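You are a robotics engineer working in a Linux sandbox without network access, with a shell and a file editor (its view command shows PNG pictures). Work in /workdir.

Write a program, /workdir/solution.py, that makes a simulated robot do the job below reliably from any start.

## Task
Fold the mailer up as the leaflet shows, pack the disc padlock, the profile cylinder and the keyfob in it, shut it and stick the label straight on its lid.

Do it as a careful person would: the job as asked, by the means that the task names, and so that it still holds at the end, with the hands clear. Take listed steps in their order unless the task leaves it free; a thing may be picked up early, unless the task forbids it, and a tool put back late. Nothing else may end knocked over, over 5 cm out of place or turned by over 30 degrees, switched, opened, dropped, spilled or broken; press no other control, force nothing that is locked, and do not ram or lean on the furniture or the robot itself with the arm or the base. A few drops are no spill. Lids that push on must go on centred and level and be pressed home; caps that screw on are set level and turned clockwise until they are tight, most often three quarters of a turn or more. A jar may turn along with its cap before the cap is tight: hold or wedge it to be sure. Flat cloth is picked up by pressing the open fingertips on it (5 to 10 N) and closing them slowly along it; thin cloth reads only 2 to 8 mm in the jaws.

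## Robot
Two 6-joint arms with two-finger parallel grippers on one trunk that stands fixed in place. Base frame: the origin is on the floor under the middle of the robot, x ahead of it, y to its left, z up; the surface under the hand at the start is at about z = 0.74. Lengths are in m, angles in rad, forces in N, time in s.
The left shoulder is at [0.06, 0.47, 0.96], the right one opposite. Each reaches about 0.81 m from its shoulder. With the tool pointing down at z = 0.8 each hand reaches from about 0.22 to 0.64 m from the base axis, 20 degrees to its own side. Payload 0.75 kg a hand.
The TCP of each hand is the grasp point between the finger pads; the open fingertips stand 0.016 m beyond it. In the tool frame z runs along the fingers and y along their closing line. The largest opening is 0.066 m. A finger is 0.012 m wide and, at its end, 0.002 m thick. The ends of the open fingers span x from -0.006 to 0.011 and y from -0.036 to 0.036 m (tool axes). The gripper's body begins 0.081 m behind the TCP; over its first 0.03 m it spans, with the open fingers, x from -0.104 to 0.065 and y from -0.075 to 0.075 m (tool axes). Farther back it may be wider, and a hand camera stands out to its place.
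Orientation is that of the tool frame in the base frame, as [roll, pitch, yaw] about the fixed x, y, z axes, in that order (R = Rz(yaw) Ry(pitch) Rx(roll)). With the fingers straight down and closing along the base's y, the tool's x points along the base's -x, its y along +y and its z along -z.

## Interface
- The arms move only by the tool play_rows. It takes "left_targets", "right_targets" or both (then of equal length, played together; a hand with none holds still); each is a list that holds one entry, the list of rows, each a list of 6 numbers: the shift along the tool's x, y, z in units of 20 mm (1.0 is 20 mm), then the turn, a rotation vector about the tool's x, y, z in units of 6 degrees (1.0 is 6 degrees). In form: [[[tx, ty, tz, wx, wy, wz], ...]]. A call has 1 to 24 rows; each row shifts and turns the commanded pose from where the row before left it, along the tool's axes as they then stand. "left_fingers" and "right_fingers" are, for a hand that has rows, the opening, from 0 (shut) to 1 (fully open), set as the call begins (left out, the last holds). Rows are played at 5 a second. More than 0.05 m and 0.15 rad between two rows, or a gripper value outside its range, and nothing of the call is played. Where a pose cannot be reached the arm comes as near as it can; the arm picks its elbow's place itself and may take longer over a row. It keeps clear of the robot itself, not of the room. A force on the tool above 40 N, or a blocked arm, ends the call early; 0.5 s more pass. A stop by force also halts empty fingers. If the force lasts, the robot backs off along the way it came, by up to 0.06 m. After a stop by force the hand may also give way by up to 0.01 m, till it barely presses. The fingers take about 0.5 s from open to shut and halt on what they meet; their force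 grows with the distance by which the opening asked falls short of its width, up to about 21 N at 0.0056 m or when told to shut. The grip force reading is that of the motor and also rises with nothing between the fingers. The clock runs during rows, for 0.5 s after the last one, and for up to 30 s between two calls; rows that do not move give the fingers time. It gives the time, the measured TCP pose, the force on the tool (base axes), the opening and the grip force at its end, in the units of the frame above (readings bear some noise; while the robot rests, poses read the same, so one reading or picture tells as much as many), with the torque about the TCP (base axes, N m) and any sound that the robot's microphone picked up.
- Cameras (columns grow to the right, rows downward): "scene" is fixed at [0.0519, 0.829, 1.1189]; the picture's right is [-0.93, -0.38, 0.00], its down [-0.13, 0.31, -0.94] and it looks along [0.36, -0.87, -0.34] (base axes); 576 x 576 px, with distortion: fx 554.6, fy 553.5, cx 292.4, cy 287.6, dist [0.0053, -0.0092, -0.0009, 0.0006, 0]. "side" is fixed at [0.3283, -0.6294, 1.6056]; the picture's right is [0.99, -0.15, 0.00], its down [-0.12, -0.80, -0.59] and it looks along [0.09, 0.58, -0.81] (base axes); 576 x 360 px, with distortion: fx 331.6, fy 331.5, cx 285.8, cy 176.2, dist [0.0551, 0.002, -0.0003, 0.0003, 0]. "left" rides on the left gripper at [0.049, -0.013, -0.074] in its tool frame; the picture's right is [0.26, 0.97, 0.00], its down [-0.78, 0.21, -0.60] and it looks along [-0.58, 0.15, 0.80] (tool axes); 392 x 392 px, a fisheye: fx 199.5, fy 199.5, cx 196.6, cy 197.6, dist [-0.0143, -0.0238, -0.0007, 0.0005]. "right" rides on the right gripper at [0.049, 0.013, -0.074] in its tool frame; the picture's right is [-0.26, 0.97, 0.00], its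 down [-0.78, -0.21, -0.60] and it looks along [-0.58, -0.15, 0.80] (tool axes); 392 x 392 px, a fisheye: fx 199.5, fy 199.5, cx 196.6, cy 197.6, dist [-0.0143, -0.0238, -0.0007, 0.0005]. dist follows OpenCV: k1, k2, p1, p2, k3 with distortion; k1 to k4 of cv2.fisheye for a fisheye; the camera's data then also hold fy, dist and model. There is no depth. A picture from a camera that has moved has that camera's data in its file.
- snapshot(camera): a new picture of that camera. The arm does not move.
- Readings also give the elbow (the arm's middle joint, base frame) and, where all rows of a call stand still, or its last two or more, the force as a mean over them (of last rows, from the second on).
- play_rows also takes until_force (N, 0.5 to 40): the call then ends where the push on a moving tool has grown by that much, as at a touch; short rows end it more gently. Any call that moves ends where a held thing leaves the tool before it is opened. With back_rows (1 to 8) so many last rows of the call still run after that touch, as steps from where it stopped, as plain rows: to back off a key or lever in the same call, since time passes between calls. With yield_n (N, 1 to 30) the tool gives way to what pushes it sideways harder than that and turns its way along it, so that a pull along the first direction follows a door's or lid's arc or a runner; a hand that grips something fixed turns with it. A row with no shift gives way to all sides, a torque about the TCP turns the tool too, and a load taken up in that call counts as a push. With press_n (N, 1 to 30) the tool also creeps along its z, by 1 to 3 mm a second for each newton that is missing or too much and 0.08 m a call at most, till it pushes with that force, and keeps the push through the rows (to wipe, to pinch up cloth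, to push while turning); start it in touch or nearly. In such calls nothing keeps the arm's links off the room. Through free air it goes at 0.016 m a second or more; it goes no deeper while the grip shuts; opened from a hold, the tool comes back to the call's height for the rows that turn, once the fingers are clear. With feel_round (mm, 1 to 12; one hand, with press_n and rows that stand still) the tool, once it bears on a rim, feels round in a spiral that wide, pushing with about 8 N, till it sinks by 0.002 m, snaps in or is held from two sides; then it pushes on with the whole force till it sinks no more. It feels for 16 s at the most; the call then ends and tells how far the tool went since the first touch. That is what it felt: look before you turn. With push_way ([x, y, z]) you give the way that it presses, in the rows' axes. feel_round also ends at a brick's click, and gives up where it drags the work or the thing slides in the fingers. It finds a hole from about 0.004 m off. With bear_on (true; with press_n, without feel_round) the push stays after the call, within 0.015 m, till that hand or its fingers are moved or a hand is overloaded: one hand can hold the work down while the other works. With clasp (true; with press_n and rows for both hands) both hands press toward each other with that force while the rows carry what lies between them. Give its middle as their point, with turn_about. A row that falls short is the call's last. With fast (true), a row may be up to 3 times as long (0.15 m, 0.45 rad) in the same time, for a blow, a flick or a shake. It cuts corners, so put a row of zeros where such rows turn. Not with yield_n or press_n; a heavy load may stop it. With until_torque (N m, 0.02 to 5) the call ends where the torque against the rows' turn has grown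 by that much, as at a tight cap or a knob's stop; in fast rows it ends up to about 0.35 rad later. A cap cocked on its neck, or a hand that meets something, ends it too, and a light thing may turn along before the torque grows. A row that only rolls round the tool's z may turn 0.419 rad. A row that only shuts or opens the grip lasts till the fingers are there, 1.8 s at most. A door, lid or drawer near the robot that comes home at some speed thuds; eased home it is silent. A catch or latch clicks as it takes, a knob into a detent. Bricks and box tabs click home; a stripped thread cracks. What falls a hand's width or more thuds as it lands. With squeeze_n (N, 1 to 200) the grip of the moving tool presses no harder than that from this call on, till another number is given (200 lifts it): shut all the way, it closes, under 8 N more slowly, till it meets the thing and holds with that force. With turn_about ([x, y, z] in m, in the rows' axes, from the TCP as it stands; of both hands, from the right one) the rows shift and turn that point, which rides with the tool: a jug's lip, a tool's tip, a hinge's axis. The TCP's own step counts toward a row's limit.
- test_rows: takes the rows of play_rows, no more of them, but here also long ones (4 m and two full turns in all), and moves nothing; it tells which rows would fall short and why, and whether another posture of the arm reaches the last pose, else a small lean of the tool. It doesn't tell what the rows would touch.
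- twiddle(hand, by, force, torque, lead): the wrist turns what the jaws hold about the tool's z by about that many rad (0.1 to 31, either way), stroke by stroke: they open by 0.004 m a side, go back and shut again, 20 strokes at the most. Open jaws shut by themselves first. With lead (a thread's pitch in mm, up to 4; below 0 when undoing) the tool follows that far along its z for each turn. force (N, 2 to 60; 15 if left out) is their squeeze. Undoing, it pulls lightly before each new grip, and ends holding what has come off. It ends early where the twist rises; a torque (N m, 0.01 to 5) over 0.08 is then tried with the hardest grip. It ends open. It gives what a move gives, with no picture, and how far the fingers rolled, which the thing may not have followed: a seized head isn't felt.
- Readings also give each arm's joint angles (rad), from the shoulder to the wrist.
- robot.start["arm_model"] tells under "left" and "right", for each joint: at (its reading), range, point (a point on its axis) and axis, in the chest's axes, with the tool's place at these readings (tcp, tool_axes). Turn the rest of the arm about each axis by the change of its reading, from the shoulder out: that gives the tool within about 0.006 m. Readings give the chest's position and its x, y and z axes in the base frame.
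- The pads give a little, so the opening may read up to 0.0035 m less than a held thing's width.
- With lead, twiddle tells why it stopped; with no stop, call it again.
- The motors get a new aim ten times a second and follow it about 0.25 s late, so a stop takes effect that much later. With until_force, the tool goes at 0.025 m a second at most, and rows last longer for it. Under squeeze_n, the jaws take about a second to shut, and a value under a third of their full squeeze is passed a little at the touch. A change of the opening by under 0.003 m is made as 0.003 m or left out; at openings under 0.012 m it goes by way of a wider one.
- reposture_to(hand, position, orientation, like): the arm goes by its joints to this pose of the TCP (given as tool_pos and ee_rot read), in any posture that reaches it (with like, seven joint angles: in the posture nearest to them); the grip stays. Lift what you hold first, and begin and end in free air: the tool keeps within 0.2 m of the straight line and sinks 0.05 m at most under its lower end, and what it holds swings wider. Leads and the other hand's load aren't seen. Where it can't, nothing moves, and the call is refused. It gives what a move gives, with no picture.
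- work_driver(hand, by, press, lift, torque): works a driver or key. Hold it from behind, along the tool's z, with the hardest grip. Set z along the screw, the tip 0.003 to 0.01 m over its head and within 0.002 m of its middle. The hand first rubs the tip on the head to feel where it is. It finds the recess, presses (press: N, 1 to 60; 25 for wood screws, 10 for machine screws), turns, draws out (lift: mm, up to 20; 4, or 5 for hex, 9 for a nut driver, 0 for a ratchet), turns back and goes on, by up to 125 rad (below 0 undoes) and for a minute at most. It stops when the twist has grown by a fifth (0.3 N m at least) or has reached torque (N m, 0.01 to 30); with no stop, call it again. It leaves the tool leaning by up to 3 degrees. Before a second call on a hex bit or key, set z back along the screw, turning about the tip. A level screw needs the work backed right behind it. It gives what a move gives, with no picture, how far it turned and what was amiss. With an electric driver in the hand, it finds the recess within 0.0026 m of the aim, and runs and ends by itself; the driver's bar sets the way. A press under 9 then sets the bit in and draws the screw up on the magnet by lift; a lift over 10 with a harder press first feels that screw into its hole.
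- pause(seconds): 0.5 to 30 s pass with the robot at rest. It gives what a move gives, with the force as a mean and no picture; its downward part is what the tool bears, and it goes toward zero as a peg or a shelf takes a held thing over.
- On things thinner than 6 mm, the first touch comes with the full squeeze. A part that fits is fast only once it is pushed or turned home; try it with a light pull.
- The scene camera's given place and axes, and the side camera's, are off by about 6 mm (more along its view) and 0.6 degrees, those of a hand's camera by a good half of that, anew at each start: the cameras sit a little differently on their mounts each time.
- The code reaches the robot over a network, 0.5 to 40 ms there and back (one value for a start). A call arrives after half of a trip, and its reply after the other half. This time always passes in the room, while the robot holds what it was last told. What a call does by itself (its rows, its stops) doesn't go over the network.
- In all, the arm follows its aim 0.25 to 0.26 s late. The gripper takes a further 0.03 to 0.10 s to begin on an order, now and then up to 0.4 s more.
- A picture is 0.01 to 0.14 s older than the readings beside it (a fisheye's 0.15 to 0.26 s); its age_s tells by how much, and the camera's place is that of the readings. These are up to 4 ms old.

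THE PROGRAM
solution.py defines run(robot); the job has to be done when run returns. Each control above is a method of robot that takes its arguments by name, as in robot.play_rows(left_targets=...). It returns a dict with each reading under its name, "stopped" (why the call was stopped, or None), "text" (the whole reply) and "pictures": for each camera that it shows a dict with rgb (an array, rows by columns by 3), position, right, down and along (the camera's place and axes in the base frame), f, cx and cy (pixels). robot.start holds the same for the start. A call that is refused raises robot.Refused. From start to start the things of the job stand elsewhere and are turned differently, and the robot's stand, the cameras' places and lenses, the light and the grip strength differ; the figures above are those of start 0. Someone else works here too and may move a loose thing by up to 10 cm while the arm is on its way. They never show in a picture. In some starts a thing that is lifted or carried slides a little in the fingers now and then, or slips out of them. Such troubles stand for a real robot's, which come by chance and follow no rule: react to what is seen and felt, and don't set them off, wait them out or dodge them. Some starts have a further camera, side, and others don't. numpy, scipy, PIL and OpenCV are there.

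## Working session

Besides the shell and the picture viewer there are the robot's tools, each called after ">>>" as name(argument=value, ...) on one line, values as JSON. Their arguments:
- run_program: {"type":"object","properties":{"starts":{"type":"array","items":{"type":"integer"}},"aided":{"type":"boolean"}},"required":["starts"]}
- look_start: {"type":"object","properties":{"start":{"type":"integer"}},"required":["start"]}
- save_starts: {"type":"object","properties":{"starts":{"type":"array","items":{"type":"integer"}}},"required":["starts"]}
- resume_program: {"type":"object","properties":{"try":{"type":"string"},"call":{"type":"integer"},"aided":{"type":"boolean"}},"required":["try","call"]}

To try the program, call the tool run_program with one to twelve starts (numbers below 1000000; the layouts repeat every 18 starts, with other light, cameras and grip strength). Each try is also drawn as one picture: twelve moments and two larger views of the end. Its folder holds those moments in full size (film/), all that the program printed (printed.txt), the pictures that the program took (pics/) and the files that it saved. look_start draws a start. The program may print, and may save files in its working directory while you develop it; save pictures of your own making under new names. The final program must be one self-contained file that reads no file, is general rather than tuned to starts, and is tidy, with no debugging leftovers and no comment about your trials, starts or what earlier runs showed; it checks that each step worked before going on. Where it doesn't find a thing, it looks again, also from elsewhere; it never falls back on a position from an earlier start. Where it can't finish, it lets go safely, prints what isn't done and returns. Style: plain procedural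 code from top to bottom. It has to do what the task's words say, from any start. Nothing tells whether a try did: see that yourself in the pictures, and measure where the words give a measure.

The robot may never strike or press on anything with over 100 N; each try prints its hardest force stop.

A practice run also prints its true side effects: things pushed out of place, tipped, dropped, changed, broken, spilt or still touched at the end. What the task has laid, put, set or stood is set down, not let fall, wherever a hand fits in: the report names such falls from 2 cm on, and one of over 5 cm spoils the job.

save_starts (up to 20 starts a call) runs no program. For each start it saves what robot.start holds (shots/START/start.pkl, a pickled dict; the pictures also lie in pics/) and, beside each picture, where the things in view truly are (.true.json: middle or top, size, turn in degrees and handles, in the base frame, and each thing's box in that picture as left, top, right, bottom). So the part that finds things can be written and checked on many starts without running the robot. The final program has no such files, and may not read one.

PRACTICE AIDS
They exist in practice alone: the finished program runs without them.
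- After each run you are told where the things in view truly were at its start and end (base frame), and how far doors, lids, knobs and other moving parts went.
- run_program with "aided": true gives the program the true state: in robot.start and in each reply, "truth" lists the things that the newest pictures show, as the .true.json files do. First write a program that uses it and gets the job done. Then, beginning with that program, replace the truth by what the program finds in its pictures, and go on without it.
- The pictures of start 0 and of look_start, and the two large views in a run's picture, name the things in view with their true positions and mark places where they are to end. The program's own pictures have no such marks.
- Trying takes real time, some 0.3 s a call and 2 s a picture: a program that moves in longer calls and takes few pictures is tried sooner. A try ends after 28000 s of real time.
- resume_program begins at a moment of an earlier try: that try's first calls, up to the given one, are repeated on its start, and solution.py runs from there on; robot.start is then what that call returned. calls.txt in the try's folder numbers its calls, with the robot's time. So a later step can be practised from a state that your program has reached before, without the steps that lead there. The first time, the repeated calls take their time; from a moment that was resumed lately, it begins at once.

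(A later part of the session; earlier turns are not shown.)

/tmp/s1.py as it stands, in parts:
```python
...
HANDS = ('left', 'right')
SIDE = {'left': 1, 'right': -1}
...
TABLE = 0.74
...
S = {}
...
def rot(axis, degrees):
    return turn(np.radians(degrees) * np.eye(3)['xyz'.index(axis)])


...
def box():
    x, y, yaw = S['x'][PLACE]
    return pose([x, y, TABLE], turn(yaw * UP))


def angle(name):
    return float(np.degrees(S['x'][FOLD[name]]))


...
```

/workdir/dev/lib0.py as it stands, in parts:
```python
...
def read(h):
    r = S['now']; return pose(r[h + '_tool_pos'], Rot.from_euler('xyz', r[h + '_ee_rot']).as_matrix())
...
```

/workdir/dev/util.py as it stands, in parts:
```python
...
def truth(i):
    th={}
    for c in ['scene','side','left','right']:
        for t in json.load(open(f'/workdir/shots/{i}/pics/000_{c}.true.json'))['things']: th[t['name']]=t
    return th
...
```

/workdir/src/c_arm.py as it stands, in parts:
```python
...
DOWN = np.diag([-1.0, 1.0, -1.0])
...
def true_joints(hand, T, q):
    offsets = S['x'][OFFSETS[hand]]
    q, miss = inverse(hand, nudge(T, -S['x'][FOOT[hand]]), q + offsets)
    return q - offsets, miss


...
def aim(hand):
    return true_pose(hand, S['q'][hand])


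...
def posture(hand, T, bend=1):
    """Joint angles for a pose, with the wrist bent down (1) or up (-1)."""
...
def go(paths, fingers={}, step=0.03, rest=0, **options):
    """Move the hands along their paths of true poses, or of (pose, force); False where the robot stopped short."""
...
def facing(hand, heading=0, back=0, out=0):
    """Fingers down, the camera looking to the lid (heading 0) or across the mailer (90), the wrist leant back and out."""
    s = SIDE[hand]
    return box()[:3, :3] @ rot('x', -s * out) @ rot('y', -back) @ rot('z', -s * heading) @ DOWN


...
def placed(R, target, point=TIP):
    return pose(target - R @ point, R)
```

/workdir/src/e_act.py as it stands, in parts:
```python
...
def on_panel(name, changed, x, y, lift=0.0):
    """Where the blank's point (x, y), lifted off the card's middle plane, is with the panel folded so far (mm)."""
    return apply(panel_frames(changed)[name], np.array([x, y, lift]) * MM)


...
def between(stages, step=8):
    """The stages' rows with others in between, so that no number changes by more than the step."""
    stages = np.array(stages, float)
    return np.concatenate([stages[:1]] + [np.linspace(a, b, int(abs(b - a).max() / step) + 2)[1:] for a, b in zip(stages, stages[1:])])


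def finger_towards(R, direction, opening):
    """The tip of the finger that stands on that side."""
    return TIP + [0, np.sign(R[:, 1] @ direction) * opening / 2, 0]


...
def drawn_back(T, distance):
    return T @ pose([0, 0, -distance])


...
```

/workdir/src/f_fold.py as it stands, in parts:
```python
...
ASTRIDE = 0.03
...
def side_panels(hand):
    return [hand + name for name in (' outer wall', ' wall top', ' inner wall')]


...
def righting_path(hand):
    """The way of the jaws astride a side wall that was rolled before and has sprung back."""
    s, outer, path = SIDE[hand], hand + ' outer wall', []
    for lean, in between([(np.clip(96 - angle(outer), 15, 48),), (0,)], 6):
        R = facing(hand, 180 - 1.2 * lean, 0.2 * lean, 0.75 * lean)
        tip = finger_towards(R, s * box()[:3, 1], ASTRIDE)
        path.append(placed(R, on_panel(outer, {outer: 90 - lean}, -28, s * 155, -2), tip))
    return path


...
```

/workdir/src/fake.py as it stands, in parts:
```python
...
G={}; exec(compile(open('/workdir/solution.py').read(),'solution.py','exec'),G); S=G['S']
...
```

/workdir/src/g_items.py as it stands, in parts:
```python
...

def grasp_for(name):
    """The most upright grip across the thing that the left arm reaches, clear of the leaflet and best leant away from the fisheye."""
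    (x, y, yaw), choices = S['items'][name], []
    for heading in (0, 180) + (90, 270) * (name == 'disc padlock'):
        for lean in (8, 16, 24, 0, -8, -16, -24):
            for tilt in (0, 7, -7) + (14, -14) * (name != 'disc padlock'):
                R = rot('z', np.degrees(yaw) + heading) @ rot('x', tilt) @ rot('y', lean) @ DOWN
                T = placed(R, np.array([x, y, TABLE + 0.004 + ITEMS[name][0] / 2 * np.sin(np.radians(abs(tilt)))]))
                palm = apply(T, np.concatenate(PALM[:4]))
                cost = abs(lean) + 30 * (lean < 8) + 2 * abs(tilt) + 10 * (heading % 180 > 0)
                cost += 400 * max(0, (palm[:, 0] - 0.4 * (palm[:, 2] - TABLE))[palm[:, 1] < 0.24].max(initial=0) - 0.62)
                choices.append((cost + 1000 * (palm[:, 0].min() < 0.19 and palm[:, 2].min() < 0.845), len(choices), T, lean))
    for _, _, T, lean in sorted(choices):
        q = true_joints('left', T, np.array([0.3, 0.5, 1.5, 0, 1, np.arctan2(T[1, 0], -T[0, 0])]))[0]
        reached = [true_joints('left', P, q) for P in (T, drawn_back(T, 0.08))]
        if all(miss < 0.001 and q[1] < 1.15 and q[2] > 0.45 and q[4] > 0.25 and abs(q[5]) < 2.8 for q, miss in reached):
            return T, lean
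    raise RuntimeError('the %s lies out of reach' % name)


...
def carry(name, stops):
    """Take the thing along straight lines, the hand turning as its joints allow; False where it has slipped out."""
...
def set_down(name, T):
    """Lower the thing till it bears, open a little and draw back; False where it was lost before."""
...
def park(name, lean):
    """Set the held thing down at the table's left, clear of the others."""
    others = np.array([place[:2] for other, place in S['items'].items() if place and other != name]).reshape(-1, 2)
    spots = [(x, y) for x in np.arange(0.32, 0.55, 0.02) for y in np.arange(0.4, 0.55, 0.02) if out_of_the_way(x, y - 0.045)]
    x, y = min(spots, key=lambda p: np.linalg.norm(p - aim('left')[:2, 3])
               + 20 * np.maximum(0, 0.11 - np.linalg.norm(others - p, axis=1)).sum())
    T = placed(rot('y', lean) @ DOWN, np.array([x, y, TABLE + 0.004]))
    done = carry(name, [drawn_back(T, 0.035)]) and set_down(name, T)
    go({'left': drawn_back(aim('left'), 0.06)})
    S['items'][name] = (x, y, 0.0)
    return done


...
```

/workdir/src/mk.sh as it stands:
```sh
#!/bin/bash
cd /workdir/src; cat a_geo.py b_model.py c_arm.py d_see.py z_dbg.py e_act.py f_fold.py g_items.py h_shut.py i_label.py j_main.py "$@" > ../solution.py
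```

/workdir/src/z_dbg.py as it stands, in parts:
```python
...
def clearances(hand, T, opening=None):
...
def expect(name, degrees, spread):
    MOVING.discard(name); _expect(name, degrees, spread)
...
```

```bash
cd /workdir/src; cat > /tmp/rp.py <<'E'
import sys
sys.argv=['fake.py','0','11']
src=open('/workdir/src/fake.py').read()
import io,contextlib
with contextlib.redirect_stdout(io.StringIO()): exec(src)
globals().update({k:v for k,v in G.items() if not k.startswith('__')})
def rpath(hand,hk,bk,ok,y0,y1):
    s, outer, path = SIDE[hand], hand + ' outer wall', []
    L=np.clip(96 - angle(outer), 15, 48)
    for lean,y in between([(L,y0), (0,y1)], 6):
        R = facing(hand, 180 - hk * lean, bk * lean, ok * lean)
        tip = finger_towards(R, s * box()[:3, 1], ASTRIDE)
        path.append(placed(R, on_panel(outer, {outer: 90 - lean}, -28, s * y, -2), tip))
    return path
for hand in HANDS:
  for par in [(1.2,.2,.75,155,155),(1.2,.2,.75,163,155),(1.4,.2,.75,155,155),(1.4,.2,.6,160,155),(1.2,.2,.6,160,155),(1.0,.2,.6,160,155),(1.2,0,.75,160,155),(1.2,.4,.75,160,155)]:
    for n,d in zip(side_panels(hand),(50,50,60)): expect(n,d,0)
    path=rpath(hand,*par)
    q=posture(hand,path[0]); out=[]; worst={}
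    for T in path:
        q,m=true_joints(hand,T,q); out.append(q)
        S['q'][hand]=q
        for k,v in clearances(hand,T,0.03).items():
            if v<0.012: worst[k]=min(worst.get(k,99),round(v*1000))
    out=np.array(out)
    print(hand,par,'q5',out[:,5].round(2),'q4',out[:,4].min().round(2),worst)
E
python3 /tmp/rp.py
```

```text
left (1.2, 0.2, 0.75, 155, 155) q5 [-2.99 -2.81 -2.62 -2.45 -2.34 -2.29 -2.29 -2.31 -2.36] q4 0.42 {}
left (1.2, 0.2, 0.75, 163, 155) q5 [-2.96 -2.79 -2.6  -2.44 -2.34 -2.29 -2.29 -2.31 -2.36] q4 0.43 {}
left (1.4, 0.2, 0.75, 155, 155) q5 [-2.83 -2.68 -2.5  -2.35 -2.27 -2.24 -2.25 -2.29 -2.36] q4 0.42 {}
left (1.4, 0.2, 0.6, 160, 155) q5 [-2.45 -2.3  -2.19 -2.14 -2.13 -2.15 -2.21 -2.28 -2.36] q4 0.38 {}
left (1.2, 0.2, 0.6, 160, 155) q5 [-2.61 -2.44 -2.31 -2.23 -2.2  -2.21 -2.24 -2.3  -2.36] q4 0.38 {}
left (1.0, 0.2, 0.6, 160, 155) q5 [-2.77 -2.58 -2.43 -2.33 -2.28 -2.27 -2.28 -2.32 -2.36] q4 0.38 {}
left (1.2, 0, 0.75, 160, 155) q5 [-2.71 -2.63 -2.54 -2.46 -2.39 -2.35 -2.33 -2.33 -2.36] q4 0.59 {'left wing': 9}
left (1.2, 0.4, 0.75, 160, 155) q5 [2.79 3.05 3.05 3.05 3.05 3.05 3.05 3.05 3.05] q4 0.26 {}
right (1.2, 0.2, 0.75, 155, 155) q5 [-2.23 -1.98 -1.86 -1.82 -1.84 -1.9  -1.97 -2.05 -2.14] q4 0.31 {}
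right (1.2, 0.2, 0.75, 163, 155) q5 [-2.23 -1.98 -1.86 -1.83 -1.85 -1.9  -1.97 -2.05 -2.14] q4 0.32 {}
right (1.4, 0.2, 0.75, 155, 155) q5 [-2.08 -1.85 -1.74 -1.73 -1.77 -1.84 -1.93 -2.03 -2.14] q4 0.31 {}
right (1.4, 0.2, 0.6, 160, 155) q5 [-1.57 -1.53 -1.56 -1.62 -1.7  -1.8  -1.91 -2.02 -2.14] q4 0.37 {}
right (1.2, 0.2, 0.6, 160, 155) q5 [-1.72 -1.67 -1.67 -1.72 -1.78 -1.86 -1.95 -2.04 -2.14] q4 0.37 {}
right (1.0, 0.2, 0.6, 160, 155) q5 [-1.87 -1.8  -1.79 -1.81 -1.86 -1.92 -1.99 -2.06 -2.14] q4 0.37 {}
right (1.2, 0, 0.75, 160, 155) q5 [-2.17 -2.05 -1.97 -1.94 -1.93 -1.96 -2.   -2.06 -2.14] q4 0.54 {}
right (1.2, 0.4, 0.75, 160, 155) q5 [-2.63 -1.73 -1.62 -1.66 -1.73 -1.83 -1.93 -2.03 -2.14] q4 0.09 {}
```

```bash
cd /workdir/src; python3 - <<'E'
s=open('f_fold.py').read()
s=s.replace("""    for lean, in between([(np.clip(96 - angle(outer), 15, 48),), (0,)], 6):
        R = facing(hand, 180 - 1.2 * lean, 0.2 * lean, 0.75 * lean)
        tip = finger_towards(R, s * box()[:3, 1], ASTRIDE)
        path.append(placed(R, on_panel(outer, {outer: 90 - lean}, -28, s * 155, -2), tip))""","""    for lean, y in between([(np.clip(96 - angle(outer), 15, 48), 160), (0, 155)], 6):
        R = facing(hand, 180 - 1.2 * lean, 0.2 * lean, 0.67 * lean)
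        tip = finger_towards(R, s * box()[:3, 1], ASTRIDE)
        path.append(placed(R, on_panel(outer, {outer: 90 - lean}, -28, s * y, -2), tip))""")
open('f_fold.py','w').write(s)
E
./mk.sh; seq 0 17 | xargs -P2 -I{} sh -c 'python3 fake.py {} > /tmp/dry{}.txt 2>&1'; grep -h "UNREACH\|LIMIT\|Stopped\|Error\|STRETCH\|SINGULAR" /tmp/dry*.txt | head -30; tail -qn1 /tmp/dry[0-9]*.txt
```

```text
   53.6 SINGULAR left [-251.  448.   36.] [-0.27  0.07  2.7   1.92  0.11 -2.17]
   62.0 SINGULAR left [-245.  451.   21.] [-0.26  0.16  2.68  2.37  0.15 -2.61]
   63.5 NEAR LIMIT/JUMP left [-258.  444.   54.] [-0.28 -0.04  2.72  1.12  0.12 -1.38] [-0.02 -0.17  0.03 -1.11 -0.01  1.1 ]
   540.0 SINGULAR left [-44. 455.  36.] [-0.33  0.12  2.62  1.51  0.13 -1.82]
   549.3 NEAR LIMIT/JUMP left [-48. 455.  45.] [-0.34  0.07  2.63  1.24  0.14 -1.55] [-0.01 -0.1   0.02 -0.55  0.01  0.55]
   53.2 SINGULAR left [304. 383.  36.] [-0.05  0.29  2.31  0.34  0.13 -0.37]
   60.4 SINGULAR left [311. 400.   4.] [-0.1   0.39  2.31  1.07  0.05 -1.16]
   81.1 NEAR LIMIT/JUMP left [181. 468.  63.] [-0.12  1.22  0.38 -0.05  1.96 -0.13] [ 0.    0.07 -0.21 -0.    0.13 -0.01]
   81.1 UNREACHABLE left [188. 470.  82.] 0.0851 [-0.12  1.22  0.17 -0.05  2.09 -0.13]
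calls 892 time 754.6
calls 875 time 738.4
calls 874 time 737.1
calls 906 time 757.7
calls 907 time 755.7
calls 892 time 755.0
calls 876 time 735.3
calls 892 time 755.0
calls 892 time 753.2
calls 877 time 738.1
calls 892 time 753.0
calls 892 time 757.9
calls 858 time 721.6
calls 876 time 739.7
calls 892 time 755.8
calls 892 time 754.6
calls 890 time 752.8
calls 890 time 751.2
```

```bash
cd /workdir/src; grep -l "UNREACH" /tmp/dry*.txt; grep -l SINGULAR /tmp/dry*.txt; python3 - <<'E'
import sys; sys.path.insert(0,'/workdir/dev'); import util, numpy as np
for k in range(18):
    t=util.truth(k)
    print(k, *['%s(%.2f %.2f %d)'%(n[:3],*t[n]['centre'][:2],t[n]['yaw']) for n in ('mailer','disc padlock','profile cylinder','keyfob','label') if n in t])
E
```

```text
/tmp/dry3.txt
/tmp/dry1.txt
/tmp/dry11.txt
/tmp/dry12.txt
0 mai(0.30 -0.06 -99) dis(0.34 0.29 136) pro(0.46 0.40 71) key(0.55 0.23 -11) lab(0.44 -0.39 -122)
1 mai(0.33 0.01 -119) dis(0.65 0.17 54) pro(0.37 0.35 133) key(0.60 0.35 -87) lab(0.63 -0.39 -56)
2 mai(0.29 -0.01 -63) dis(0.58 0.33 41) pro(0.44 0.35 134) key(0.49 0.26 -22) lab(0.57 -0.32 -121)
3 mai(0.27 0.14 -105) dis(0.44 0.44 42) pro(0.48 0.29 109) key(0.60 0.20 162) lab(0.53 -0.28 -101)
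4 mai(0.27 0.14 -100) dis(0.40 0.33 36) pro(0.43 0.48 145) key(0.56 0.42 130) lab(0.47 -0.29 -71)
5 mai(0.33 0.08 -78) dis(0.54 0.30 28) pro(0.52 0.43 -169) key(0.65 0.29 92) lab(0.46 -0.34 -91)
6 mai(0.27 -0.01 -106) dis(0.37 0.32 -1) pro(0.60 0.25 -83) key(0.49 0.14 -140) lab(0.53 -0.34 -102)
7 mai(0.29 -0.01 -54) dis(0.28 0.34 102) pro(0.42 0.29 34) key(0.59 0.24 98) lab(0.43 -0.37 -93)
8 mai(0.30 -0.04 -94) dis(0.33 0.38 69) pro(0.63 0.30 -52) key(0.56 0.17 8) lab(0.46 -0.37 -82)
9 mai(0.30 0.05 -79) dis(0.36 0.40 43) pro(0.46 0.34 2) key(0.56 0.30 -168) lab(0.47 -0.32 -57)
10 mai(0.30 0.06 -124) dis(0.46 0.39 -151) pro(0.63 0.40 115) key(0.50 0.30 -157) lab(0.47 -0.33 -83)
11 mai(0.34 0.02 -62) dis(0.41 0.39 44) pro(0.48 0.30 14) key(0.68 0.32 -61) lab(0.58 -0.31 -95)
12 mai(0.34 0.00 -64) dis(0.69 0.41 -6) pro(0.54 0.30 146) key(0.68 0.22 13) lab(0.50 -0.33 -95)
13 mai(0.28 0.02 -87) dis(0.25 0.35 103) pro(0.49 0.28 80) key(0.61 0.18 89) lab(0.45 -0.35 -114)
14 mai(0.30 0.08 -83) dis(0.53 0.31 -169) pro(0.41 0.32 -10) key(0.63 0.39 85) lab(0.61 -0.26 -101)
15 mai(0.32 0.01 -58) dis(0.51 0.30 32) pro(0.26 0.37 -112) key(0.63 0.25 68) lab(0.42 -0.28 -121)
16 mai(0.28 0.03 -89) dis(0.32 0.39 -54) pro(0.50 0.36 54) key(0.48 0.26 -86) lab(0.48 -0.38 -125)
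17 mai(0.28 0.10 -123) dis(0.46 0.31 -139) pro(0.62 0.41 127) key(0.62 0.21 121) lab(0.52 -0.27 -94)
```

```bash
cd /workdir/src; head -12 /tmp/dry3.txt; echo; head -8 /tmp/dry1.txt; echo; grep -B2 -A2 SINGULAR /tmp/dry11.txt /tmp/dry12.txt | head -40
```

```text
== step 0
== step 1
   81.1 NEAR LIMIT/JUMP left [181. 468.  63.] [-0.12  1.22  0.38 -0.05  1.96 -0.13] [ 0.    0.07 -0.21 -0.    0.13 -0.01]
   81.1 UNREACHABLE left [188. 470.  82.] 0.0851 [-0.12  1.22  0.17 -0.05  2.09 -0.13]
== step 2
== step 3
== step 4
== step 5
== step 6
== step 7
   245.4 CLOSE table left 20 [-76. 129.  44.]
== step 8

== step 0
== step 1
   53.6 SINGULAR left [-251.  448.   36.] [-0.27  0.07  2.7   1.92  0.11 -2.17]
   62.0 SINGULAR left [-245.  451.   21.] [-0.26  0.16  2.68  2.37  0.15 -2.61]
   63.5 NEAR LIMIT/JUMP left [-258.  444.   54.] [-0.28 -0.04  2.72  1.12  0.12 -1.38] [-0.02 -0.17  0.03 -1.11 -0.01  1.1 ]
== step 2
== step 3
== step 4

/tmp/dry11.txt-== step 15
/tmp/dry11.txt-   534.1 REPOSE tuck left 10 [-11. -31. 117.]
/tmp/dry11.txt:   540.0 SINGULAR left [-44. 455.  36.] [-0.33  0.12  2.62  1.51  0.13 -1.82]
/tmp/dry11.txt-   549.3 NEAR LIMIT/JUMP left [-48. 455.  45.] [-0.34  0.07  2.63  1.24  0.14 -1.55] [-0.01 -0.1   0.02 -0.55  0.01  0.55]
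/tmp/dry11.txt-   564.9 CLOSE tuck left 8 [-10. 123.  92.]
--
/tmp/dry12.txt-== step 0
/tmp/dry12.txt-== step 1
/tmp/dry12.txt:   53.2 SINGULAR left [304. 383.  36.] [-0.05  0.29  2.31  0.34  0.13 -0.37]
/tmp/dry12.txt:   60.4 SINGULAR left [311. 400.   4.] [-0.1   0.39  2.31  1.07  0.05 -1.16]
/tmp/dry12.txt-== step 2
/tmp/dry12.txt-== step 3
```

```bash
cd /workdir/src; python3 - <<'E'
s=open('g_items.py').read()
s=s.replace('''def grasp_for(name):''','''def within_reach(T):
    """Whether the left arm gets to this pose, and back from it, without being stretched or near its limits."""
    q = true_joints('left', T, np.array([0.3, 0.5, 1.5, 0, 1, np.arctan2(T[1, 0], -T[0, 0])]))[0]
    reached = [true_joints('left', P, q) for P in (T, drawn_back(T, 0.08))]
    return all(miss < 0.001 and q[1] < 1.15 and q[2] > 0.45 and q[4] > 0.25 and abs(q[5]) < 2.8 for q, miss in reached)


def grasp_for(name):''')
s=s.replace('''        q = true_joints('left', T, np.array([0.3, 0.5, 1.5, 0, 1, np.arctan2(T[1, 0], -T[0, 0])]))[0]
        reached = [true_joints('left', P, q) for P in (T, drawn_back(T, 0.08))]
        if all(miss < 0.001 and q[1] < 1.15 and q[2] > 0.45 and q[4] > 0.25 and abs(q[5]) < 2.8 for q, miss in reached):
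            return T, lean''','''        if within_reach(T):
            return T, lean''')
s=s.replace('''    x, y = min(spots, key=lambda p: np.linalg.norm(p - aim('left')[:2, 3])
               + 20 * np.maximum(0, 0.11 - np.linalg.norm(others - p, axis=1)).sum())
    T = placed(rot('y', lean) @ DOWN, np.array([x, y, TABLE + 0.004]))
    done = carry(name, [drawn_back(T, 0.035)]) and set_down(name, T)
    go({'left': drawn_back(aim('left'), 0.06)})
''','''    spots.sort(key=lambda p: np.linalg.norm(p - aim('left')[:2, 3]) + 20 * np.maximum(0, 0.11 - np.linalg.norm(others - p, axis=1)).sum())
    for x, y in spots:
        T = placed(rot('y', lean) @ DOWN, np.array([x, y, TABLE + 0.004]))
        if within_reach(T):
            break
    done = carry(name, [drawn_back(T, 0.035)]) and set_down(name, T)
    go({'left': drawn_back(aim('left'), 0.055)})
''')
open('g_items.py','w').write(s)
E
./mk.sh; for k in 1 3 11 12; do python3 fake.py $k > /tmp/dry$k.txt 2>&1; done; grep  "UNREACH\|LIMIT\|Stopped\|Error\|STRETCH\|SINGULAR" /tmp/dry*.txt | head -30
```

```text
(no output)
```

>>> run_program(starts=[0,4,5,6,7,8], aided=true)

```text
start 0: the program ran to its end; ended at 1375 s after 1058 calls; force stops 2, the hardest at 40 N; side effects: none; picture: runs/077_start0/film.png
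truly, at the start (base frame, m): mailer middle [0.303, -0.057, 0.741], turned -99.0 degrees; disc padlock middle [0.339, 0.295, 0.749], turned 136.0 degrees; mailer inside top [0.307, -0.058, 0.743], turned -99.0 degrees; profile cylinder middle [0.463, 0.396, 0.748], turned 71.0 degrees; keyfob middle [0.546, 0.231, 0.748], turned -11.0 degrees; label middle [0.437, -0.392, 0.815], turned -122.0 degrees; mailer right outer wall middle [0.282, -0.193, 0.741], turned to 0.0 degrees (shut 90.0, open 0.0); mailer right back ear middle [0.376, -0.197, 0.741], turned to 0.0 degrees (shut 90.0, open 0.0); mailer back wall middle [0.397, -0.072, 0.741], turned to -0.0 degrees (shut 90.0, open 0.0); mailer right wall top middle [0.277, -0.229, 0.741], turned to 0.0 degrees (shut 90.0, open 0.0); mailer left inner wall middle [0.335, 0.151, 0.741], turned to 0.0 degrees (shut 90.0, open 0.0); mailer right front ear middle [0.191, -0.169, 0.741], turned to -0.0 degrees (shut 90.0, open 0.0); mailer front wall middle [0.209, -0.043, 0.741], turned to 0.0 degrees (shut 90.0, open 0.0); mailer right inner wall middle [0.271, -0.265, 0.741], turned to 0.0 degrees (shut 90.0, open 0.0); mailer left wall top middle [0.33, 0.115, 0.741], turned to 0.0 degrees (shut 90.0, open 0.0); mailer right lid wing middle [0.472, -0.201, 0.741], turned to 0.0 degrees (shut 90.0, open 0.0)
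truly, at the end (base frame, m): mailer middle [0.289, 0.188, 0.741], turned -128.0 degrees; profile cylinder middle [0.239, 0.148, 0.751], turned 138.0 degrees; keyfob middle [0.314, 0.227, 0.751], turned 132.0 degrees; label middle [0.437, -0.392, 0.815], turned -122.0 degrees; mailer left wall top middle [0.351, 0.267, 0.808], turned to 91.3 degrees (shut 90.0, open 0.0); mailer lid middle [0.289, 0.188, 0.807], turned to 90.4 degrees (shut 90.0, open 0.0); mailer left lid wing middle [0.343, 0.256, 0.782], turned to 102.1 degrees (shut 90.0, open 0.0); mailer left outer wall middle [0.353, 0.27, 0.775], turned to 89.6 degrees (shut 90.0, open 0.0); mailer left back ear middle [0.377, 0.246, 0.773], turned to 89.6 degrees (shut 90.0, open 0.0); mailer left inner wall middle [0.349, 0.264, 0.775], turned to 88.0 degrees (shut 90.0, open 0.0); mailer left front ear middle [0.324, 0.288, 0.774], turned to 89.5 degrees (shut 90.0, open 0.0); mailer back wall middle [0.337, 0.151, 0.775], turned to 91.1 degrees (shut 90.0, open 0.0); mailer tuck flap middle [0.243, 0.225, 0.775], turned to 89.2 degrees (shut 90.0, open 0.0); mailer front wall middle [0.24, 0.227, 0.775], turned to 89.2 degrees (shut 90.0, open 0.0); mailer right wall top middle [0.227, 0.11, 0.808], turned to 92.2 degrees (shut 90.0, open 0.0); mailer right lid wing middle [0.235, 0.119, 0.782], turned to 99.3 degrees (shut 90.0, open 0.0)
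truly, parts that move: mailer right outer wall turns from 90 (shut) to 0 (open) degrees: 0 at the start, -1.8 to 90.4 on the way, 89.6 at the end; mailer right back ear turns from 90 (shut) to 0 (open) degrees: 0 at the start, -13.5 to 163.3 on the way, 89.6 at the end; mailer back wall turns from 90 (shut) to 0 (open) degrees: -0 at the start, -0 to 91.1 on the way, 91.1 at the end; mailer right wall top turns from 90 (shut) to 0 (open) degrees: 0 at the start, -0.2 to 99.3 on the way, 92.2 at the end; mailer left inner wall turns from 90 (shut) to 0 (open) degrees: 0 at the start, 0 to 110.8 on the way, 88 at the end; mailer right front ear turns from 90 (shut) to 0 (open) degrees: -0 at the start, -13.7 to 161.5 on the way, 89.5 at the end; mailer front wall turns from 90 (shut) to 0 (open) degrees: 0 at the start, 0 to 91.1 on the way, 89.2 at the end; mailer right inner wall turns from 90 (shut) to 0 (open) degrees: 0 at the start, 0 to 108.4 on the way, 87.2 at the end
Stopped at shutting the lid: the way of the right arm is blocked. Not done: shutting the lid, sticking the label on.
time 1374.6 retries ['right outer wall']

start 4: the program ran to its end; ended at 1375 s after 1034 calls; force stops 0; side effects: none; picture: runs/077_start4/film.png
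truly, at the start (base frame, m): mailer middle [0.271, 0.143, 0.741], turned -100.0 degrees; disc padlock middle [0.397, 0.33, 0.749], turned 36.0 degrees; mailer inside top [0.275, 0.142, 0.743], turned -100.0 degrees; profile cylinder middle [0.435, 0.478, 0.748], turned 145.0 degrees; keyfob middle [0.555, 0.42, 0.748], turned 130.0 degrees; label middle [0.465, -0.291, 0.815], turned -71.0 degrees; mailer right outer wall middle [0.247, 0.008, 0.741], turned to 0.0 degrees (shut 90.0, open 0.0); mailer right back ear middle [0.34, 0.001, 0.741], turned to 0.0 degrees (shut 90.0, open 0.0); mailer right wall top middle [0.24, -0.028, 0.741], turned to 0.0 degrees (shut 90.0, open 0.0); mailer right inner wall middle [0.234, -0.064, 0.741], turned to 0.0 degrees (shut 90.0, open 0.0); mailer back wall middle [0.365, 0.126, 0.741], turned to -0.0 degrees (shut 90.0, open 0.0); mailer right front ear middle [0.156, 0.034, 0.741], turned to -0.0 degrees (shut 90.0, open 0.0); mailer left inner wall middle [0.308, 0.35, 0.741], turned to 0.0 degrees (shut 90.0, open 0.0); mailer left wall top middle [0.302, 0.314, 0.741], turned to 0.0 degrees (shut 90.0, open 0.0); mailer right lid wing middle [0.436, -0.006, 0.741], turned to 0.0 degrees (shut 90.0, open 0.0); mailer left outer wall middle [0.295, 0.278, 0.741], turned to 0.0 degrees (shut 90.0, open 0.0)
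truly, at the end (base frame, m): mailer middle [0.391, 0.092, 0.741], turned -86.0 degrees; disc padlock middle [0.392, 0.095, 0.752], turned -83.0 degrees; mailer inside top [0.395, 0.093, 0.743], turned -86.0 degrees; profile cylinder middle [0.396, 0.039, 0.751], turned 4.0 degrees; keyfob middle [0.386, 0.154, 0.751], turned 2.0 degrees; label middle [0.392, 0.072, 0.808], turned -86.0 degrees; mailer left wall top middle [0.384, 0.192, 0.808], turned to 91.5 degrees (shut 90.0, open 0.0); mailer lid middle [0.392, 0.093, 0.806], turned to 91.5 degrees (shut 90.0, open 0.0); mailer left lid wing middle [0.386, 0.18, 0.781], turned to 99.7 degrees (shut 90.0, open 0.0); mailer left inner wall middle [0.384, 0.189, 0.775], turned to 87.8 degrees (shut 90.0, open 0.0); mailer left outer wall middle [0.384, 0.196, 0.775], turned to 89.6 degrees (shut 90.0, open 0.0); mailer left front ear middle [0.35, 0.19, 0.774], turned to 89.5 degrees (shut 90.0, open 0.0); mailer left back ear middle [0.417, 0.195, 0.773], turned to 89.6 degrees (shut 90.0, open 0.0); mailer right wall top middle [0.399, -0.007, 0.808], turned to 92.9 degrees (shut 90.0, open 0.0); mailer back wall middle [0.452, 0.097, 0.775], turned to 90.7 degrees (shut 90.0, open 0.0); mailer front wall middle [0.33, 0.088, 0.775], turned to 89.5 degrees (shut 90.0, open 0.0)
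truly, parts that move: mailer right outer wall turns from 90 (shut) to 0 (open) degrees: 0 at the start, -3 to 90.4 on the way, 89.6 at the end; mailer right back ear turns from 90 (shut) to 0 (open) degrees: 0 at the start, -18.3 to 163.6 on the way, 89.6 at the end; mailer right wall top turns from 90 (shut) to 0 (open) degrees: 0 at the start, -0.2 to 99.2 on the way, 92.9 at the end; mailer right inner wall turns from 90 (shut) to 0 (open) degrees: 0 at the start, 0 to 105.5 on the way, 86.4 at the end; mailer back wall turns from 90 (shut) to 0 (open) degrees: -0 at the start, -0 to 91.1 on the way, 90.7 at the end; mailer right front ear turns from 90 (shut) to 0 (open) degrees: -0 at the start, -22.3 to 168.7 on the way, 89.5 at the end; mailer left inner wall turns from 90 (shut) to 0 (open) degrees: 0 at the start, 0 to 110.6 on the way, 87.8 at the end; mailer left wall top turns from 90 (shut) to 0 (open) degrees: 0 at the start, -0.1 to 98.3 on the way, 91.5 at the end
time 1375.1 retries []

start 5: the program ran to its end; ended at 1358 s after 1046 calls; force stops 0; side effects: none; picture: runs/077_start5/film.png
truly, at the start (base frame, m): mailer middle [0.329, 0.079, 0.741], turned -78.0 degrees; disc padlock middle [0.541, 0.305, 0.749], turned 28.0 degrees; mailer inside top [0.333, 0.08, 0.743], turned -78.0 degrees; profile cylinder middle [0.515, 0.435, 0.748], turned -169.0 degrees; keyfob middle [0.647, 0.292, 0.748], turned 92.0 degrees; label middle [0.461, -0.342, 0.815], turned -91.0 degrees; mailer right front ear middle [0.264, -0.065, 0.741], turned to -0.0 degrees (shut 90.0, open 0.0); mailer right outer wall middle [0.358, -0.055, 0.741], turned to 0.0 degrees (shut 90.0, open 0.0); mailer right wall top middle [0.366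, -0.091, 0.741], turned to 0.0 degrees (shut 90.0, open 0.0); mailer front wall middle [0.236, 0.059, 0.741], turned to 0.0 degrees (shut 90.0, open 0.0); mailer right inner wall middle [0.373, -0.126, 0.741], turned to 0.0 degrees (shut 90.0, open 0.0); mailer right back ear middle [0.447, -0.026, 0.741], turned to 0.0 degrees (shut 90.0, open 0.0); mailer left back ear middle [0.394, 0.224, 0.741], turned to 0.0 degrees (shut 90.0, open 0.0); mailer left lid wing middle [0.489, 0.233, 0.741], turned to 0.0 degrees (shut 90.0, open 0.0); mailer left wall top middle [0.292, 0.249, 0.741], turned to 0.0 degrees (shut 90.0, open 0.0); mailer left inner wall middle [0.285, 0.285, 0.741], turned to 0.0 degrees (shut 90.0, open 0.0)
truly, at the end (base frame, m): mailer middle [0.401, 0.092, 0.741], turned -87.0 degrees; disc padlock middle [0.401, 0.093, 0.752], turned -83.0 degrees; mailer inside top [0.405, 0.092, 0.743], turned -87.0 degrees; profile cylinder middle [0.401, 0.036, 0.751], turned 2.0 degrees; keyfob middle [0.395, 0.151, 0.751], turned 3.0 degrees; label middle [0.461, -0.342, 0.815], turned -91.0 degrees; mailer tuck flap middle [0.356, 0.09, 0.895], turned to 60.7 degrees (shut 90.0, open 0.0); mailer left lid wing middle [0.401, 0.179, 0.839], turned to 100.6 degrees (shut 90.0, open 0.0); mailer left wall top middle [0.397, 0.192, 0.808], turned to 91.0 degrees (shut 90.0, open 0.0); mailer lid middle [0.424, 0.093, 0.854], turned to 39.4 degrees (shut 90.0, open 0.0); mailer left front ear middle [0.363, 0.19, 0.774], turned to 89.5 degrees (shut 90.0, open 0.0); mailer left outer wall middle [0.397, 0.195, 0.775], turned to 89.6 degrees (shut 90.0, open 0.0); mailer left inner wall middle [0.397, 0.188, 0.775], turned to 88.4 degrees (shut 90.0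, open 0.0); mailer left back ear middle [0.431, 0.193, 0.773], turned to 89.6 degrees (shut 90.0, open 0.0); mailer front wall middle [0.34, 0.089, 0.775], turned to 89.5 degrees (shut 90.0, open 0.0); mailer right lid wing middle [0.408, 0.005, 0.839], turned to 100.8 degrees (shut 90.0, open 0.0)
truly, parts that move: mailer right front ear turns from 90 (shut) to 0 (open) degrees: -0 at the start, -20 to 164.9 on the way, 89.5 at the end; mailer right outer wall turns from 90 (shut) to 0 (open) degrees: 0 at the start, -3.5 to 90.4 on the way, 89.6 at the end; mailer right wall top turns from 90 (shut) to 0 (open) degrees: 0 at the start, -0.3 to 98.7 on the way, 91.7 at the end; mailer front wall turns from 90 (shut) to 0 (open) degrees: 0 at the start, 0 to 92.2 on the way, 89.5 at the end; mailer right inner wall turns from 90 (shut) to 0 (open) degrees: 0 at the start, 0 to 110.8 on the way, 87.7 at the end; mailer right back ear turns from 90 (shut) to 0 (open) degrees: 0 at the start, -16 to 161.1 on the way, 89.6 at the end; mailer left back ear turns from 90 (shut) to 0 (open) degrees: 0 at the start, -16 to 161.8 on the way, 89.6 at the end; mailer left lid wing turns from 90 (shut) to 0 (open) degrees: 0 at the start, -26.5 to 168.8 on the way, 100.6 at the end
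  poor 1255.6 left 0.6 fit039
  poor 1312.4 left 0.59 fit052
Stopped at shutting the lid: the way of the right arm is blocked. Not done: shutting the lid, sticking the label on.
time 1358.5 retries []

start 6: the program ran to its end; ended at 1512 s after 1155 calls; force stops 0; side effects: none; picture: runs/077_start6/film.png
truly, at the start (base frame, m): mailer middle [0.272, -0.008, 0.741], turned -106.0 degrees; disc padlock middle [0.369, 0.318, 0.749], turned -1.0 degrees; mailer inside top [0.276, -0.009, 0.743], turned -106.0 degrees; profile cylinder middle [0.604, 0.251, 0.748], turned -83.0 degrees; keyfob middle [0.487, 0.142, 0.748], turned -140.0 degrees; label middle [0.529, -0.336, 0.815], turned -102.0 degrees; mailer back wall middle [0.363, -0.035, 0.741], turned to -0.0 degrees (shut 90.0, open 0.0); mailer right back ear middle [0.326, -0.157, 0.741], turned to 0.0 degrees (shut 90.0, open 0.0); mailer lid middle [0.453, -0.061, 0.741], turned to -0.0 degrees (shut 90.0, open 0.0); mailer right outer wall middle [0.233, -0.14, 0.741], turned to 0.0 degrees (shut 90.0, open 0.0); mailer right lid wing middle [0.42, -0.174, 0.741], turned to 0.0 degrees (shut 90.0, open 0.0); mailer right wall top middle [0.223, -0.175, 0.741], turned to 0.0 degrees (shut 90.0, open 0.0); mailer left back ear middle [0.398, 0.088, 0.741], turned to 0.0 degrees (shut 90.0, open 0.0); mailer front wall middle [0.181, 0.018, 0.741], turned to 0.0 degrees (shut 90.0, open 0.0); mailer right inner wall middle [0.213, -0.21, 0.741], turned to 0.0 degrees (shut 90.0, open 0.0); mailer left lid wing middle [0.486, 0.051, 0.741], turned to 0.0 degrees (shut 90.0, open 0.0)
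truly, at the end (base frame, m): mailer middle [0.444, 0.094, 0.741], turned -87.0 degrees; disc padlock middle [0.443, 0.097, 0.752], turned -87.0 degrees; mailer inside top [0.448, 0.095, 0.743], turned -87.0 degrees; profile cylinder middle [0.445, 0.039, 0.751], turned -177.0 degrees; keyfob middle [0.437, 0.156, 0.751], turned 1.0 degrees; label middle [0.529, -0.336, 0.815], turned -102.0 degrees; mailer tuck flap middle [0.406, 0.093, 0.9], turned to 65.3 degrees (shut 90.0, open 0.0); mailer left lid wing middle [0.445, 0.181, 0.844], turned to 101.8 degrees (shut 90.0, open 0.0); mailer right lid wing middle [0.454, 0.007, 0.844], turned to 100.4 degrees (shut 90.0, open 0.0); mailer left wall top middle [0.439, 0.194, 0.808], turned to 90.7 degrees (shut 90.0, open 0.0); mailer lid middle [0.47, 0.096, 0.857], turned to 34.9 degrees (shut 90.0, open 0.0); mailer right wall top middle [0.449, -0.006, 0.808], turned to 92.8 degrees (shut 90.0, open 0.0); mailer left front ear middle [0.405, 0.193, 0.774], turned to 89.5 degrees (shut 90.0, open 0.0); mailer left outer wall middle [0.439, 0.198, 0.775], turned to 89.6 degrees (shut 90.0, open 0.0); mailer left inner wall middle [0.439, 0.191, 0.775], turned to 88.7 degrees (shut 90.0, open 0.0); mailer right outer wall middle [0.449, -0.009, 0.775], turned to 89.6 degrees (shut 90.0, open 0.0)
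truly, parts that move: mailer back wall turns from 90 (shut) to 0 (open) degrees: -0 at the start, -0 to 91.1 on the way, 90.6 at the end; mailer right back ear turns from 90 (shut) to 0 (open) degrees: 0 at the start, -17.7 to 163.2 on the way, 89.6 at the end; mailer lid turns from 90 (shut) to 0 (open) degrees: -0 at the start, -1.6 to 71.5 on the way, 34.9 at the end; mailer right outer wall turns from 90 (shut) to 0 (open) degrees: 0 at the start, -5 to 90.4 on the way, 89.6 at the end; mailer right lid wing turns from 90 (shut) to 0 (open) degrees: 0 at the start, -0.2 to 169 on the way, 100.4 at the end; mailer right wall top turns from 90 (shut) to 0 (open) degrees: 0 at the start, -0.1 to 98.3 on the way, 92.8 at the end; mailer left back ear turns from 90 (shut) to 0 (open) degrees: 0 at the start, -17.7 to 161.7 on the way, 89.6 at the end; mailer front wall turns from 90 (shut) to 0 (open) degrees: 0 at the start, 0 to 92.2 on the way, 89.4 at the end
Stopped at shutting the lid: it did not work. Not done: shutting the lid, sticking the label on.
time 1511.9 retries []

start 7: the program ran to its end; ended at 1086 s after 829 calls; force stops 0; side effects: none; picture: runs/077_start7/film.png
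truly, at the start (base frame, m): mailer middle [0.292, -0.007, 0.741], turned -54.0 degrees; disc padlock middle [0.281, 0.342, 0.749], turned 102.0 degrees; mailer inside top [0.296, -0.005, 0.743], turned -54.0 degrees; profile cylinder middle [0.417, 0.289, 0.748], turned 34.0 degrees; keyfob middle [0.591, 0.244, 0.748], turned 98.0 degrees; label middle [0.43, -0.369, 0.815], turned -93.0 degrees; mailer left lid wing middle [0.376, 0.199, 0.741], turned to 0.0 degrees (shut 90.0, open 0.0); mailer left back ear middle [0.293, 0.151, 0.741], turned to 0.0 degrees (shut 90.0, open 0.0); mailer front wall middle [0.216, -0.063, 0.741], turned to 0.0 degrees (shut 90.0, open 0.0); mailer lid middle [0.444, 0.104, 0.741], turned to -0.0 degrees (shut 90.0, open 0.0); mailer right front ear middle [0.292, -0.166, 0.741], turned to -0.0 degrees (shut 90.0, open 0.0); mailer tuck flap middle [0.517, 0.157, 0.741], turned to -0.0 degrees (shut 90.0, open 0.0); mailer right outer wall middle [0.373, -0.118, 0.741], turned to 0.0 degrees (shut 90.0, open 0.0); mailer right wall top middle [0.395, -0.148, 0.741], turned to 0.0 degrees (shut 90.0, open 0.0); mailer left wall top middle [0.19, 0.133, 0.741], turned to 0.0 degrees (shut 90.0, open 0.0); mailer left inner wall middle [0.168, 0.162, 0.741], turned to 0.0 degrees (shut 90.0, open 0.0)
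truly, at the end (base frame, m): mailer middle [0.383, 0.101, 0.741], turned -85.0 degrees; disc padlock middle [0.324, 0.519, 0.749], turned 94.0 degrees; mailer inside top [0.387, 0.101, 0.743], turned -85.0 degrees; profile cylinder middle [0.522, 0.438, 0.748], turned 1.0 degrees; keyfob middle [0.445, 0.518, 0.748], turned -180.0 degrees; label middle [0.43, -0.369, 0.815], turned -93.0 degrees; mailer left lid wing middle [0.431, 0.222, 0.869], turned to 0.4 degrees (shut 90.0, open 0.0); mailer tuck flap middle [0.434, 0.105, 0.958], turned to 0.0 degrees (shut 90.0, open 0.0); mailer right lid wing middle [0.449, -0.012, 0.869], turned to 1.4 degrees (shut 90.0, open 0.0); mailer right inner wall middle [0.399, -0.095, 0.793], turned to 10.1 degrees (shut 90.0, open 0.0); mailer left wall top middle [0.376, 0.2, 0.808], turned to 92.2 degrees (shut 90.0, open 0.0); mailer lid middle [0.441, 0.105, 0.868], turned to 4.9 degrees (shut 90.0, open 0.0); mailer right wall top middle [0.397, -0.066, 0.771], turned to 3.4 degrees (shut 90.0, open 0.0); mailer left outer wall middle [0.375, 0.204, 0.775], turned to 89.6 degrees (shut 90.0, open 0.0); mailer left front ear middle [0.341, 0.198, 0.774], turned to 89.5 degrees (shut 90.0, open 0.0); mailer left inner wall middle [0.376, 0.197, 0.775], turned to 87.2 degrees (shut 90.0, open 0.0)
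truly, parts that move: mailer left lid wing turns from 90 (shut) to 0 (open) degrees: 0 at the start, -25.8 to 49.7 on the way, 0.4 at the end; mailer left back ear turns from 90 (shut) to 0 (open) degrees: 0 at the start, -5.9 to 162 on the way, 89.5 at the end; mailer front wall turns from 90 (shut) to 0 (open) degrees: 0 at the start, 0 to 92.2 on the way, 89.3 at the end; mailer lid turns from 90 (shut) to 0 (open) degrees: -0 at the start, -1.9 to 9 on the way, 4.9 at the end; mailer right front ear turns from 90 (shut) to 0 (open) degrees: -0 at the start, -9.5 to 172 on the way, 96.8 at the end; mailer tuck flap turns from 90 (shut) to 0 (open) degrees: -0 at the start, -0 to -0 on the way, 0 at the end; mailer right outer wall turns from 90 (shut) to 0 (open) degrees: 0 at the start, -2.9 to 51.3 on the way, 24.8 at the end; mailer right wall top turns from 90 (shut) to 0 (open) degrees: 0 at the start, -0.3 to 16.1 on the way, 3.4 at the end
Stopped at lifting the right side: it did not work. Not done: lifting the right side, rolling the right side in, packing the profile cylinder, packing the keyfob, packing the disc padlock, folding the right wing, folding the left wing, shutting the lid, sticking the label on.
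time 1086.1 retries ['right outer wall', 'right outer wall', 'right outer wall', 'right outer wall']

start 8: the program ran to its end; ended at 1491 s after 1148 calls; force stops 0; side effects: none; picture: runs/077_start8/film.png
truly, at the start (base frame, m): mailer middle [0.304, -0.038, 0.741], turned -94.0 degrees; disc padlock middle [0.332, 0.377, 0.749], turned 69.0 degrees; mailer inside top [0.308, -0.039, 0.743], turned -94.0 degrees; profile cylinder middle [0.631, 0.297, 0.748], turned -52.0 degrees; keyfob middle [0.565, 0.172, 0.748], turned 8.0 degrees; label middle [0.455, -0.367, 0.815], turned -82.0 degrees; mailer left inner wall middle [0.318, 0.171, 0.741], turned to 0.0 degrees (shut 90.0, open 0.0); mailer left back ear middle [0.406, 0.083, 0.741], turned to 0.0 degrees (shut 90.0, open 0.0); mailer left wall top middle [0.315, 0.135, 0.741], turned to 0.0 degrees (shut 90.0, open 0.0); mailer left outer wall middle [0.313, 0.098, 0.741], turned to 0.0 degrees (shut 90.0, open 0.0); mailer left lid wing middle [0.5, 0.066, 0.741], turned to 0.0 degrees (shut 90.0, open 0.0); mailer right outer wall middle [0.295, -0.175, 0.741], turned to 0.0 degrees (shut 90.0, open 0.0); mailer right back ear middle [0.389, -0.172, 0.741], turned to 0.0 degrees (shut 90.0, open 0.0); mailer back wall middle [0.399, -0.044, 0.741], turned to -0.0 degrees (shut 90.0, open 0.0); mailer right wall top middle [0.293, -0.212, 0.741], turned to 0.0 degrees (shut 90.0, open 0.0); mailer right front ear middle [0.202, -0.159, 0.741], turned to -0.0 degrees (shut 90.0, open 0.0)
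truly, at the end (base frame, m): mailer middle [0.468, 0.089, 0.741], turned -85.0 degrees; disc padlock middle [0.463, 0.093, 0.752], turned 96.0 degrees; mailer inside top [0.472, 0.09, 0.743], turned -85.0 degrees; profile cylinder middle [0.466, 0.036, 0.751], turned -174.0 degrees; keyfob middle [0.456, 0.153, 0.751], turned -175.0 degrees; label middle [0.455, -0.367, 0.815], turned -82.0 degrees; mailer tuck flap middle [0.43, 0.086, 0.901], turned to 63.5 degrees (shut 90.0, open 0.0); mailer left lid wing middle [0.466, 0.176, 0.843], turned to 102.4 degrees (shut 90.0, open 0.0); mailer right lid wing middle [0.482, 0.002, 0.843], turned to 100.1 degrees (shut 90.0, open 0.0); mailer left wall top middle [0.459, 0.189, 0.808], turned to 91.4 degrees (shut 90.0, open 0.0); mailer lid middle [0.494, 0.092, 0.857], turned to 35.3 degrees (shut 90.0, open 0.0); mailer right wall top middle [0.478, -0.011, 0.808], turned to 93.5 degrees (shut 90.0, open 0.0); mailer left front ear middle [0.425, 0.186, 0.774], turned to 89.5 degrees (shut 90.0, open 0.0); mailer left outer wall middle [0.459, 0.192, 0.775], turned to 89.6 degrees (shut 90.0, open 0.0); mailer left inner wall middle [0.459, 0.185, 0.775], turned to 88.0 degrees (shut 90.0, open 0.0); mailer left back ear middle [0.493, 0.192, 0.774], turned to 89.6 degrees (shut 90.0, open 0.0)
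truly, parts that move: mailer left inner wall turns from 90 (shut) to 0 (open) degrees: 0 at the start, 0 to 110.6 on the way, 88 at the end; mailer left back ear turns from 90 (shut) to 0 (open) degrees: 0 at the start, -14.7 to 161.1 on the way, 89.6 at the end; mailer left wall top turns from 90 (shut) to 0 (open) degrees: 0 at the start, -0.1 to 98.1 on the way, 91.4 at the end; mailer left outer wall turns from 90 (shut) to 0 (open) degrees: 0 at the start, -0.1 to 90.6 on the way, 89.6 at the end; mailer left lid wing turns from 90 (shut) to 0 (open) degrees: 0 at the start, -26.6 to 172 on the way, 102.4 at the end; mailer right outer wall turns from 90 (shut) to 0 (open) degrees: 0 at the start, -4.6 to 90.4 on the way, 89.6 at the end; mailer right back ear turns from 90 (shut) to 0 (open) degrees: 0 at the start, -14.7 to 161.9 on the way, 89.5 at the end; mailer back wall turns from 90 (shut) to 0 (open) degrees: -0 at the start, -0 to 91.1 on the way, 90.4 at the end
  poor 1300.0 left 0.63 fit039
  poor 1357.1 left 0.6 fit052
  poor 1415.8 left 0.6 fit065
  poor 1473.0 left 0.52 fit078
Stopped at shutting the lid: it did not work. Not done: shutting the lid, sticking the label on.
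time 1490.8 retries []
```

```bash
cd /workdir; for r in 0 4 5; do echo "--- $r"; sed -n '/== step 19/,/== step 20/p' runs/077_start$r/notes.txt | grep -v " share " | sed -E 's/ (LBE|LFE|RBE|RFE|LOW|ROW|LWT|RWT|LIW|RIW)=-?[0-9]+//g' | cut -c1-150 | head -36; done
```

```text
--- 0
 1265 == step 19 shutting the lid
 1289 est tuck 0/1 back=89 front=89 lid=6 tuck=90 LW=100 RW=96
 1289 TRUE     (3 -4 0 tilt 0) back=90 front=90 lid=6 tuck=94 LW=103 RW=102
 1303 TRUE entering (6 -4 -1 tilt 0) back=91 front=90 lid=53 tuck=111 LW=103 RW=101
 1305 TRUE entered (6 -4 -1 tilt 0) back=91 front=90 lid=71 tuck=103 LW=103 RW=101
 1314 est lid 0/1 back=91 front=90 lid=72 tuck=106 LW=101 RW=94
 1314 TRUE     (3 -3 0 tilt 0) back=91 front=89 lid=72 tuck=102 LW=103 RW=101
 1334 est lid 0/1 back=90 front=90 lid=84 tuck=89 LW=101 RW=93
 1334 TRUE     (3 -3 0 tilt 0) back=90 front=89 lid=84 tuck=95 LW=106
 1349    ! 1349.9 stopped (right hand): the force on the tool passed its limit at 40 N (the readings are from after the stop); the commanded pose is n
 1365    ! 1365.9 stopped (right hand): the arm was blocked (hand on something outside); the commanded pose is now the measured one ['stopped (right h
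 1374 end
--- 4
 1177 == step 19 shutting the lid
 1201 est tuck 0/1 back=89 front=89 lid=6 tuck=88 LW=100 RW=97
 1201 TRUE     (-4 -3 0 tilt 0) back=89 front=90 lid=6 tuck=93 LW=100 RW=99
 1215 TRUE entering (-1 -5 -1 tilt 0) back=91 front=90 lid=53 tuck=110 LW=100 RW=99
 1217 TRUE entered (0 -5 -1 tilt 0) back=91 front=90 lid=71 tuck=103 LW=100 RW=99
 1226 est lid 0/1 back=91 front=94 lid=71 tuck=104 LW=101 RW=96
 1226 TRUE     (-5 -3 0 tilt 0) back=91 front=89 lid=72 tuck=102 LW=100 RW=99
 1247 est lid 0/1 back=91 front=94 lid=92 tuck=89 LW=101 RW=96
 1247 TRUE     (-4 -2 0 tilt 0) back=91 front=89 lid=91 tuck=88 LW=100
 1247 == step 20 sticking the label on
--- 5
 1207 == step 19 shutting the lid
 1230 est tuck 0/1 back=90 front=89 lid=7 tuck=87 LW=97 RW=98
 1230 TRUE     (-1 -4 0 tilt 0) back=91 front=90 lid=7 tuck=91 LW=101 RW=101
 1244 TRUE entering (1 -5 -1 tilt 0) back=91 front=90 lid=54 tuck=105 LW=101 RW=101
 1246 TRUE entered (2 -5 -1 tilt 0) back=89 front=89 lid=63 tuck=98 LW=101 RW=101
 1255 est lid 0/1 back=90 front=89 lid=37 tuck=58 LW=100 RW=98
 1255 TRUE     (-1 -4 -1 tilt 0) back=92 front=89 lid=36 tuck=61 LW=101 RW=101
 1287 est tuck 0/1 back=89 front=89 lid=8 tuck=89 LW=101 RW=101
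 1287 TRUE     (-1 -4 0 tilt 0) back=89 front=89 lid=10 tuck=92 LW=101 RW=101
 1301 TRUE entering (3 -5 0 tilt 0) back=89 front=89 lid=56 tuck=101 LW=101 RW=101
 1303 TRUE entered (6 -5 0 tilt 0) back=90 front=90 lid=74 tuck=81 LW=101 RW=101
 1312 est lid 0/1 back=90 front=90 lid=40 tuck=59 LW=100 RW=101
 1312 TRUE     (-1 -3 0 tilt 0) back=89 front=91 lid=39 tuck=61 LW=101 RW=101
 1333 refused right [ 1.0351  0.656   2.2679 -0.1253 -1.3972 -1.713 ]
 1334 refused right [ 1.0351  0.656   2.2679 -0.1253 -1.3972 -1.713 ]
 1335 refused right [ 1.0351  0.656   2.2679 -0.1253 -1.3972 -1.713 ]
 1346 refused right [ 1.0351  0.656   2.2679 -0.1253 -1.3972 -1.713 ]
 1347 refused right [ 1.0351  0.656   2.2679 -0.1253 -1.3972 -1.713 ]
 1348 refused right [ 1.0351  0.656   2.2679 -0.1253 -1.3972 -1.713 ]
 1358 end
```

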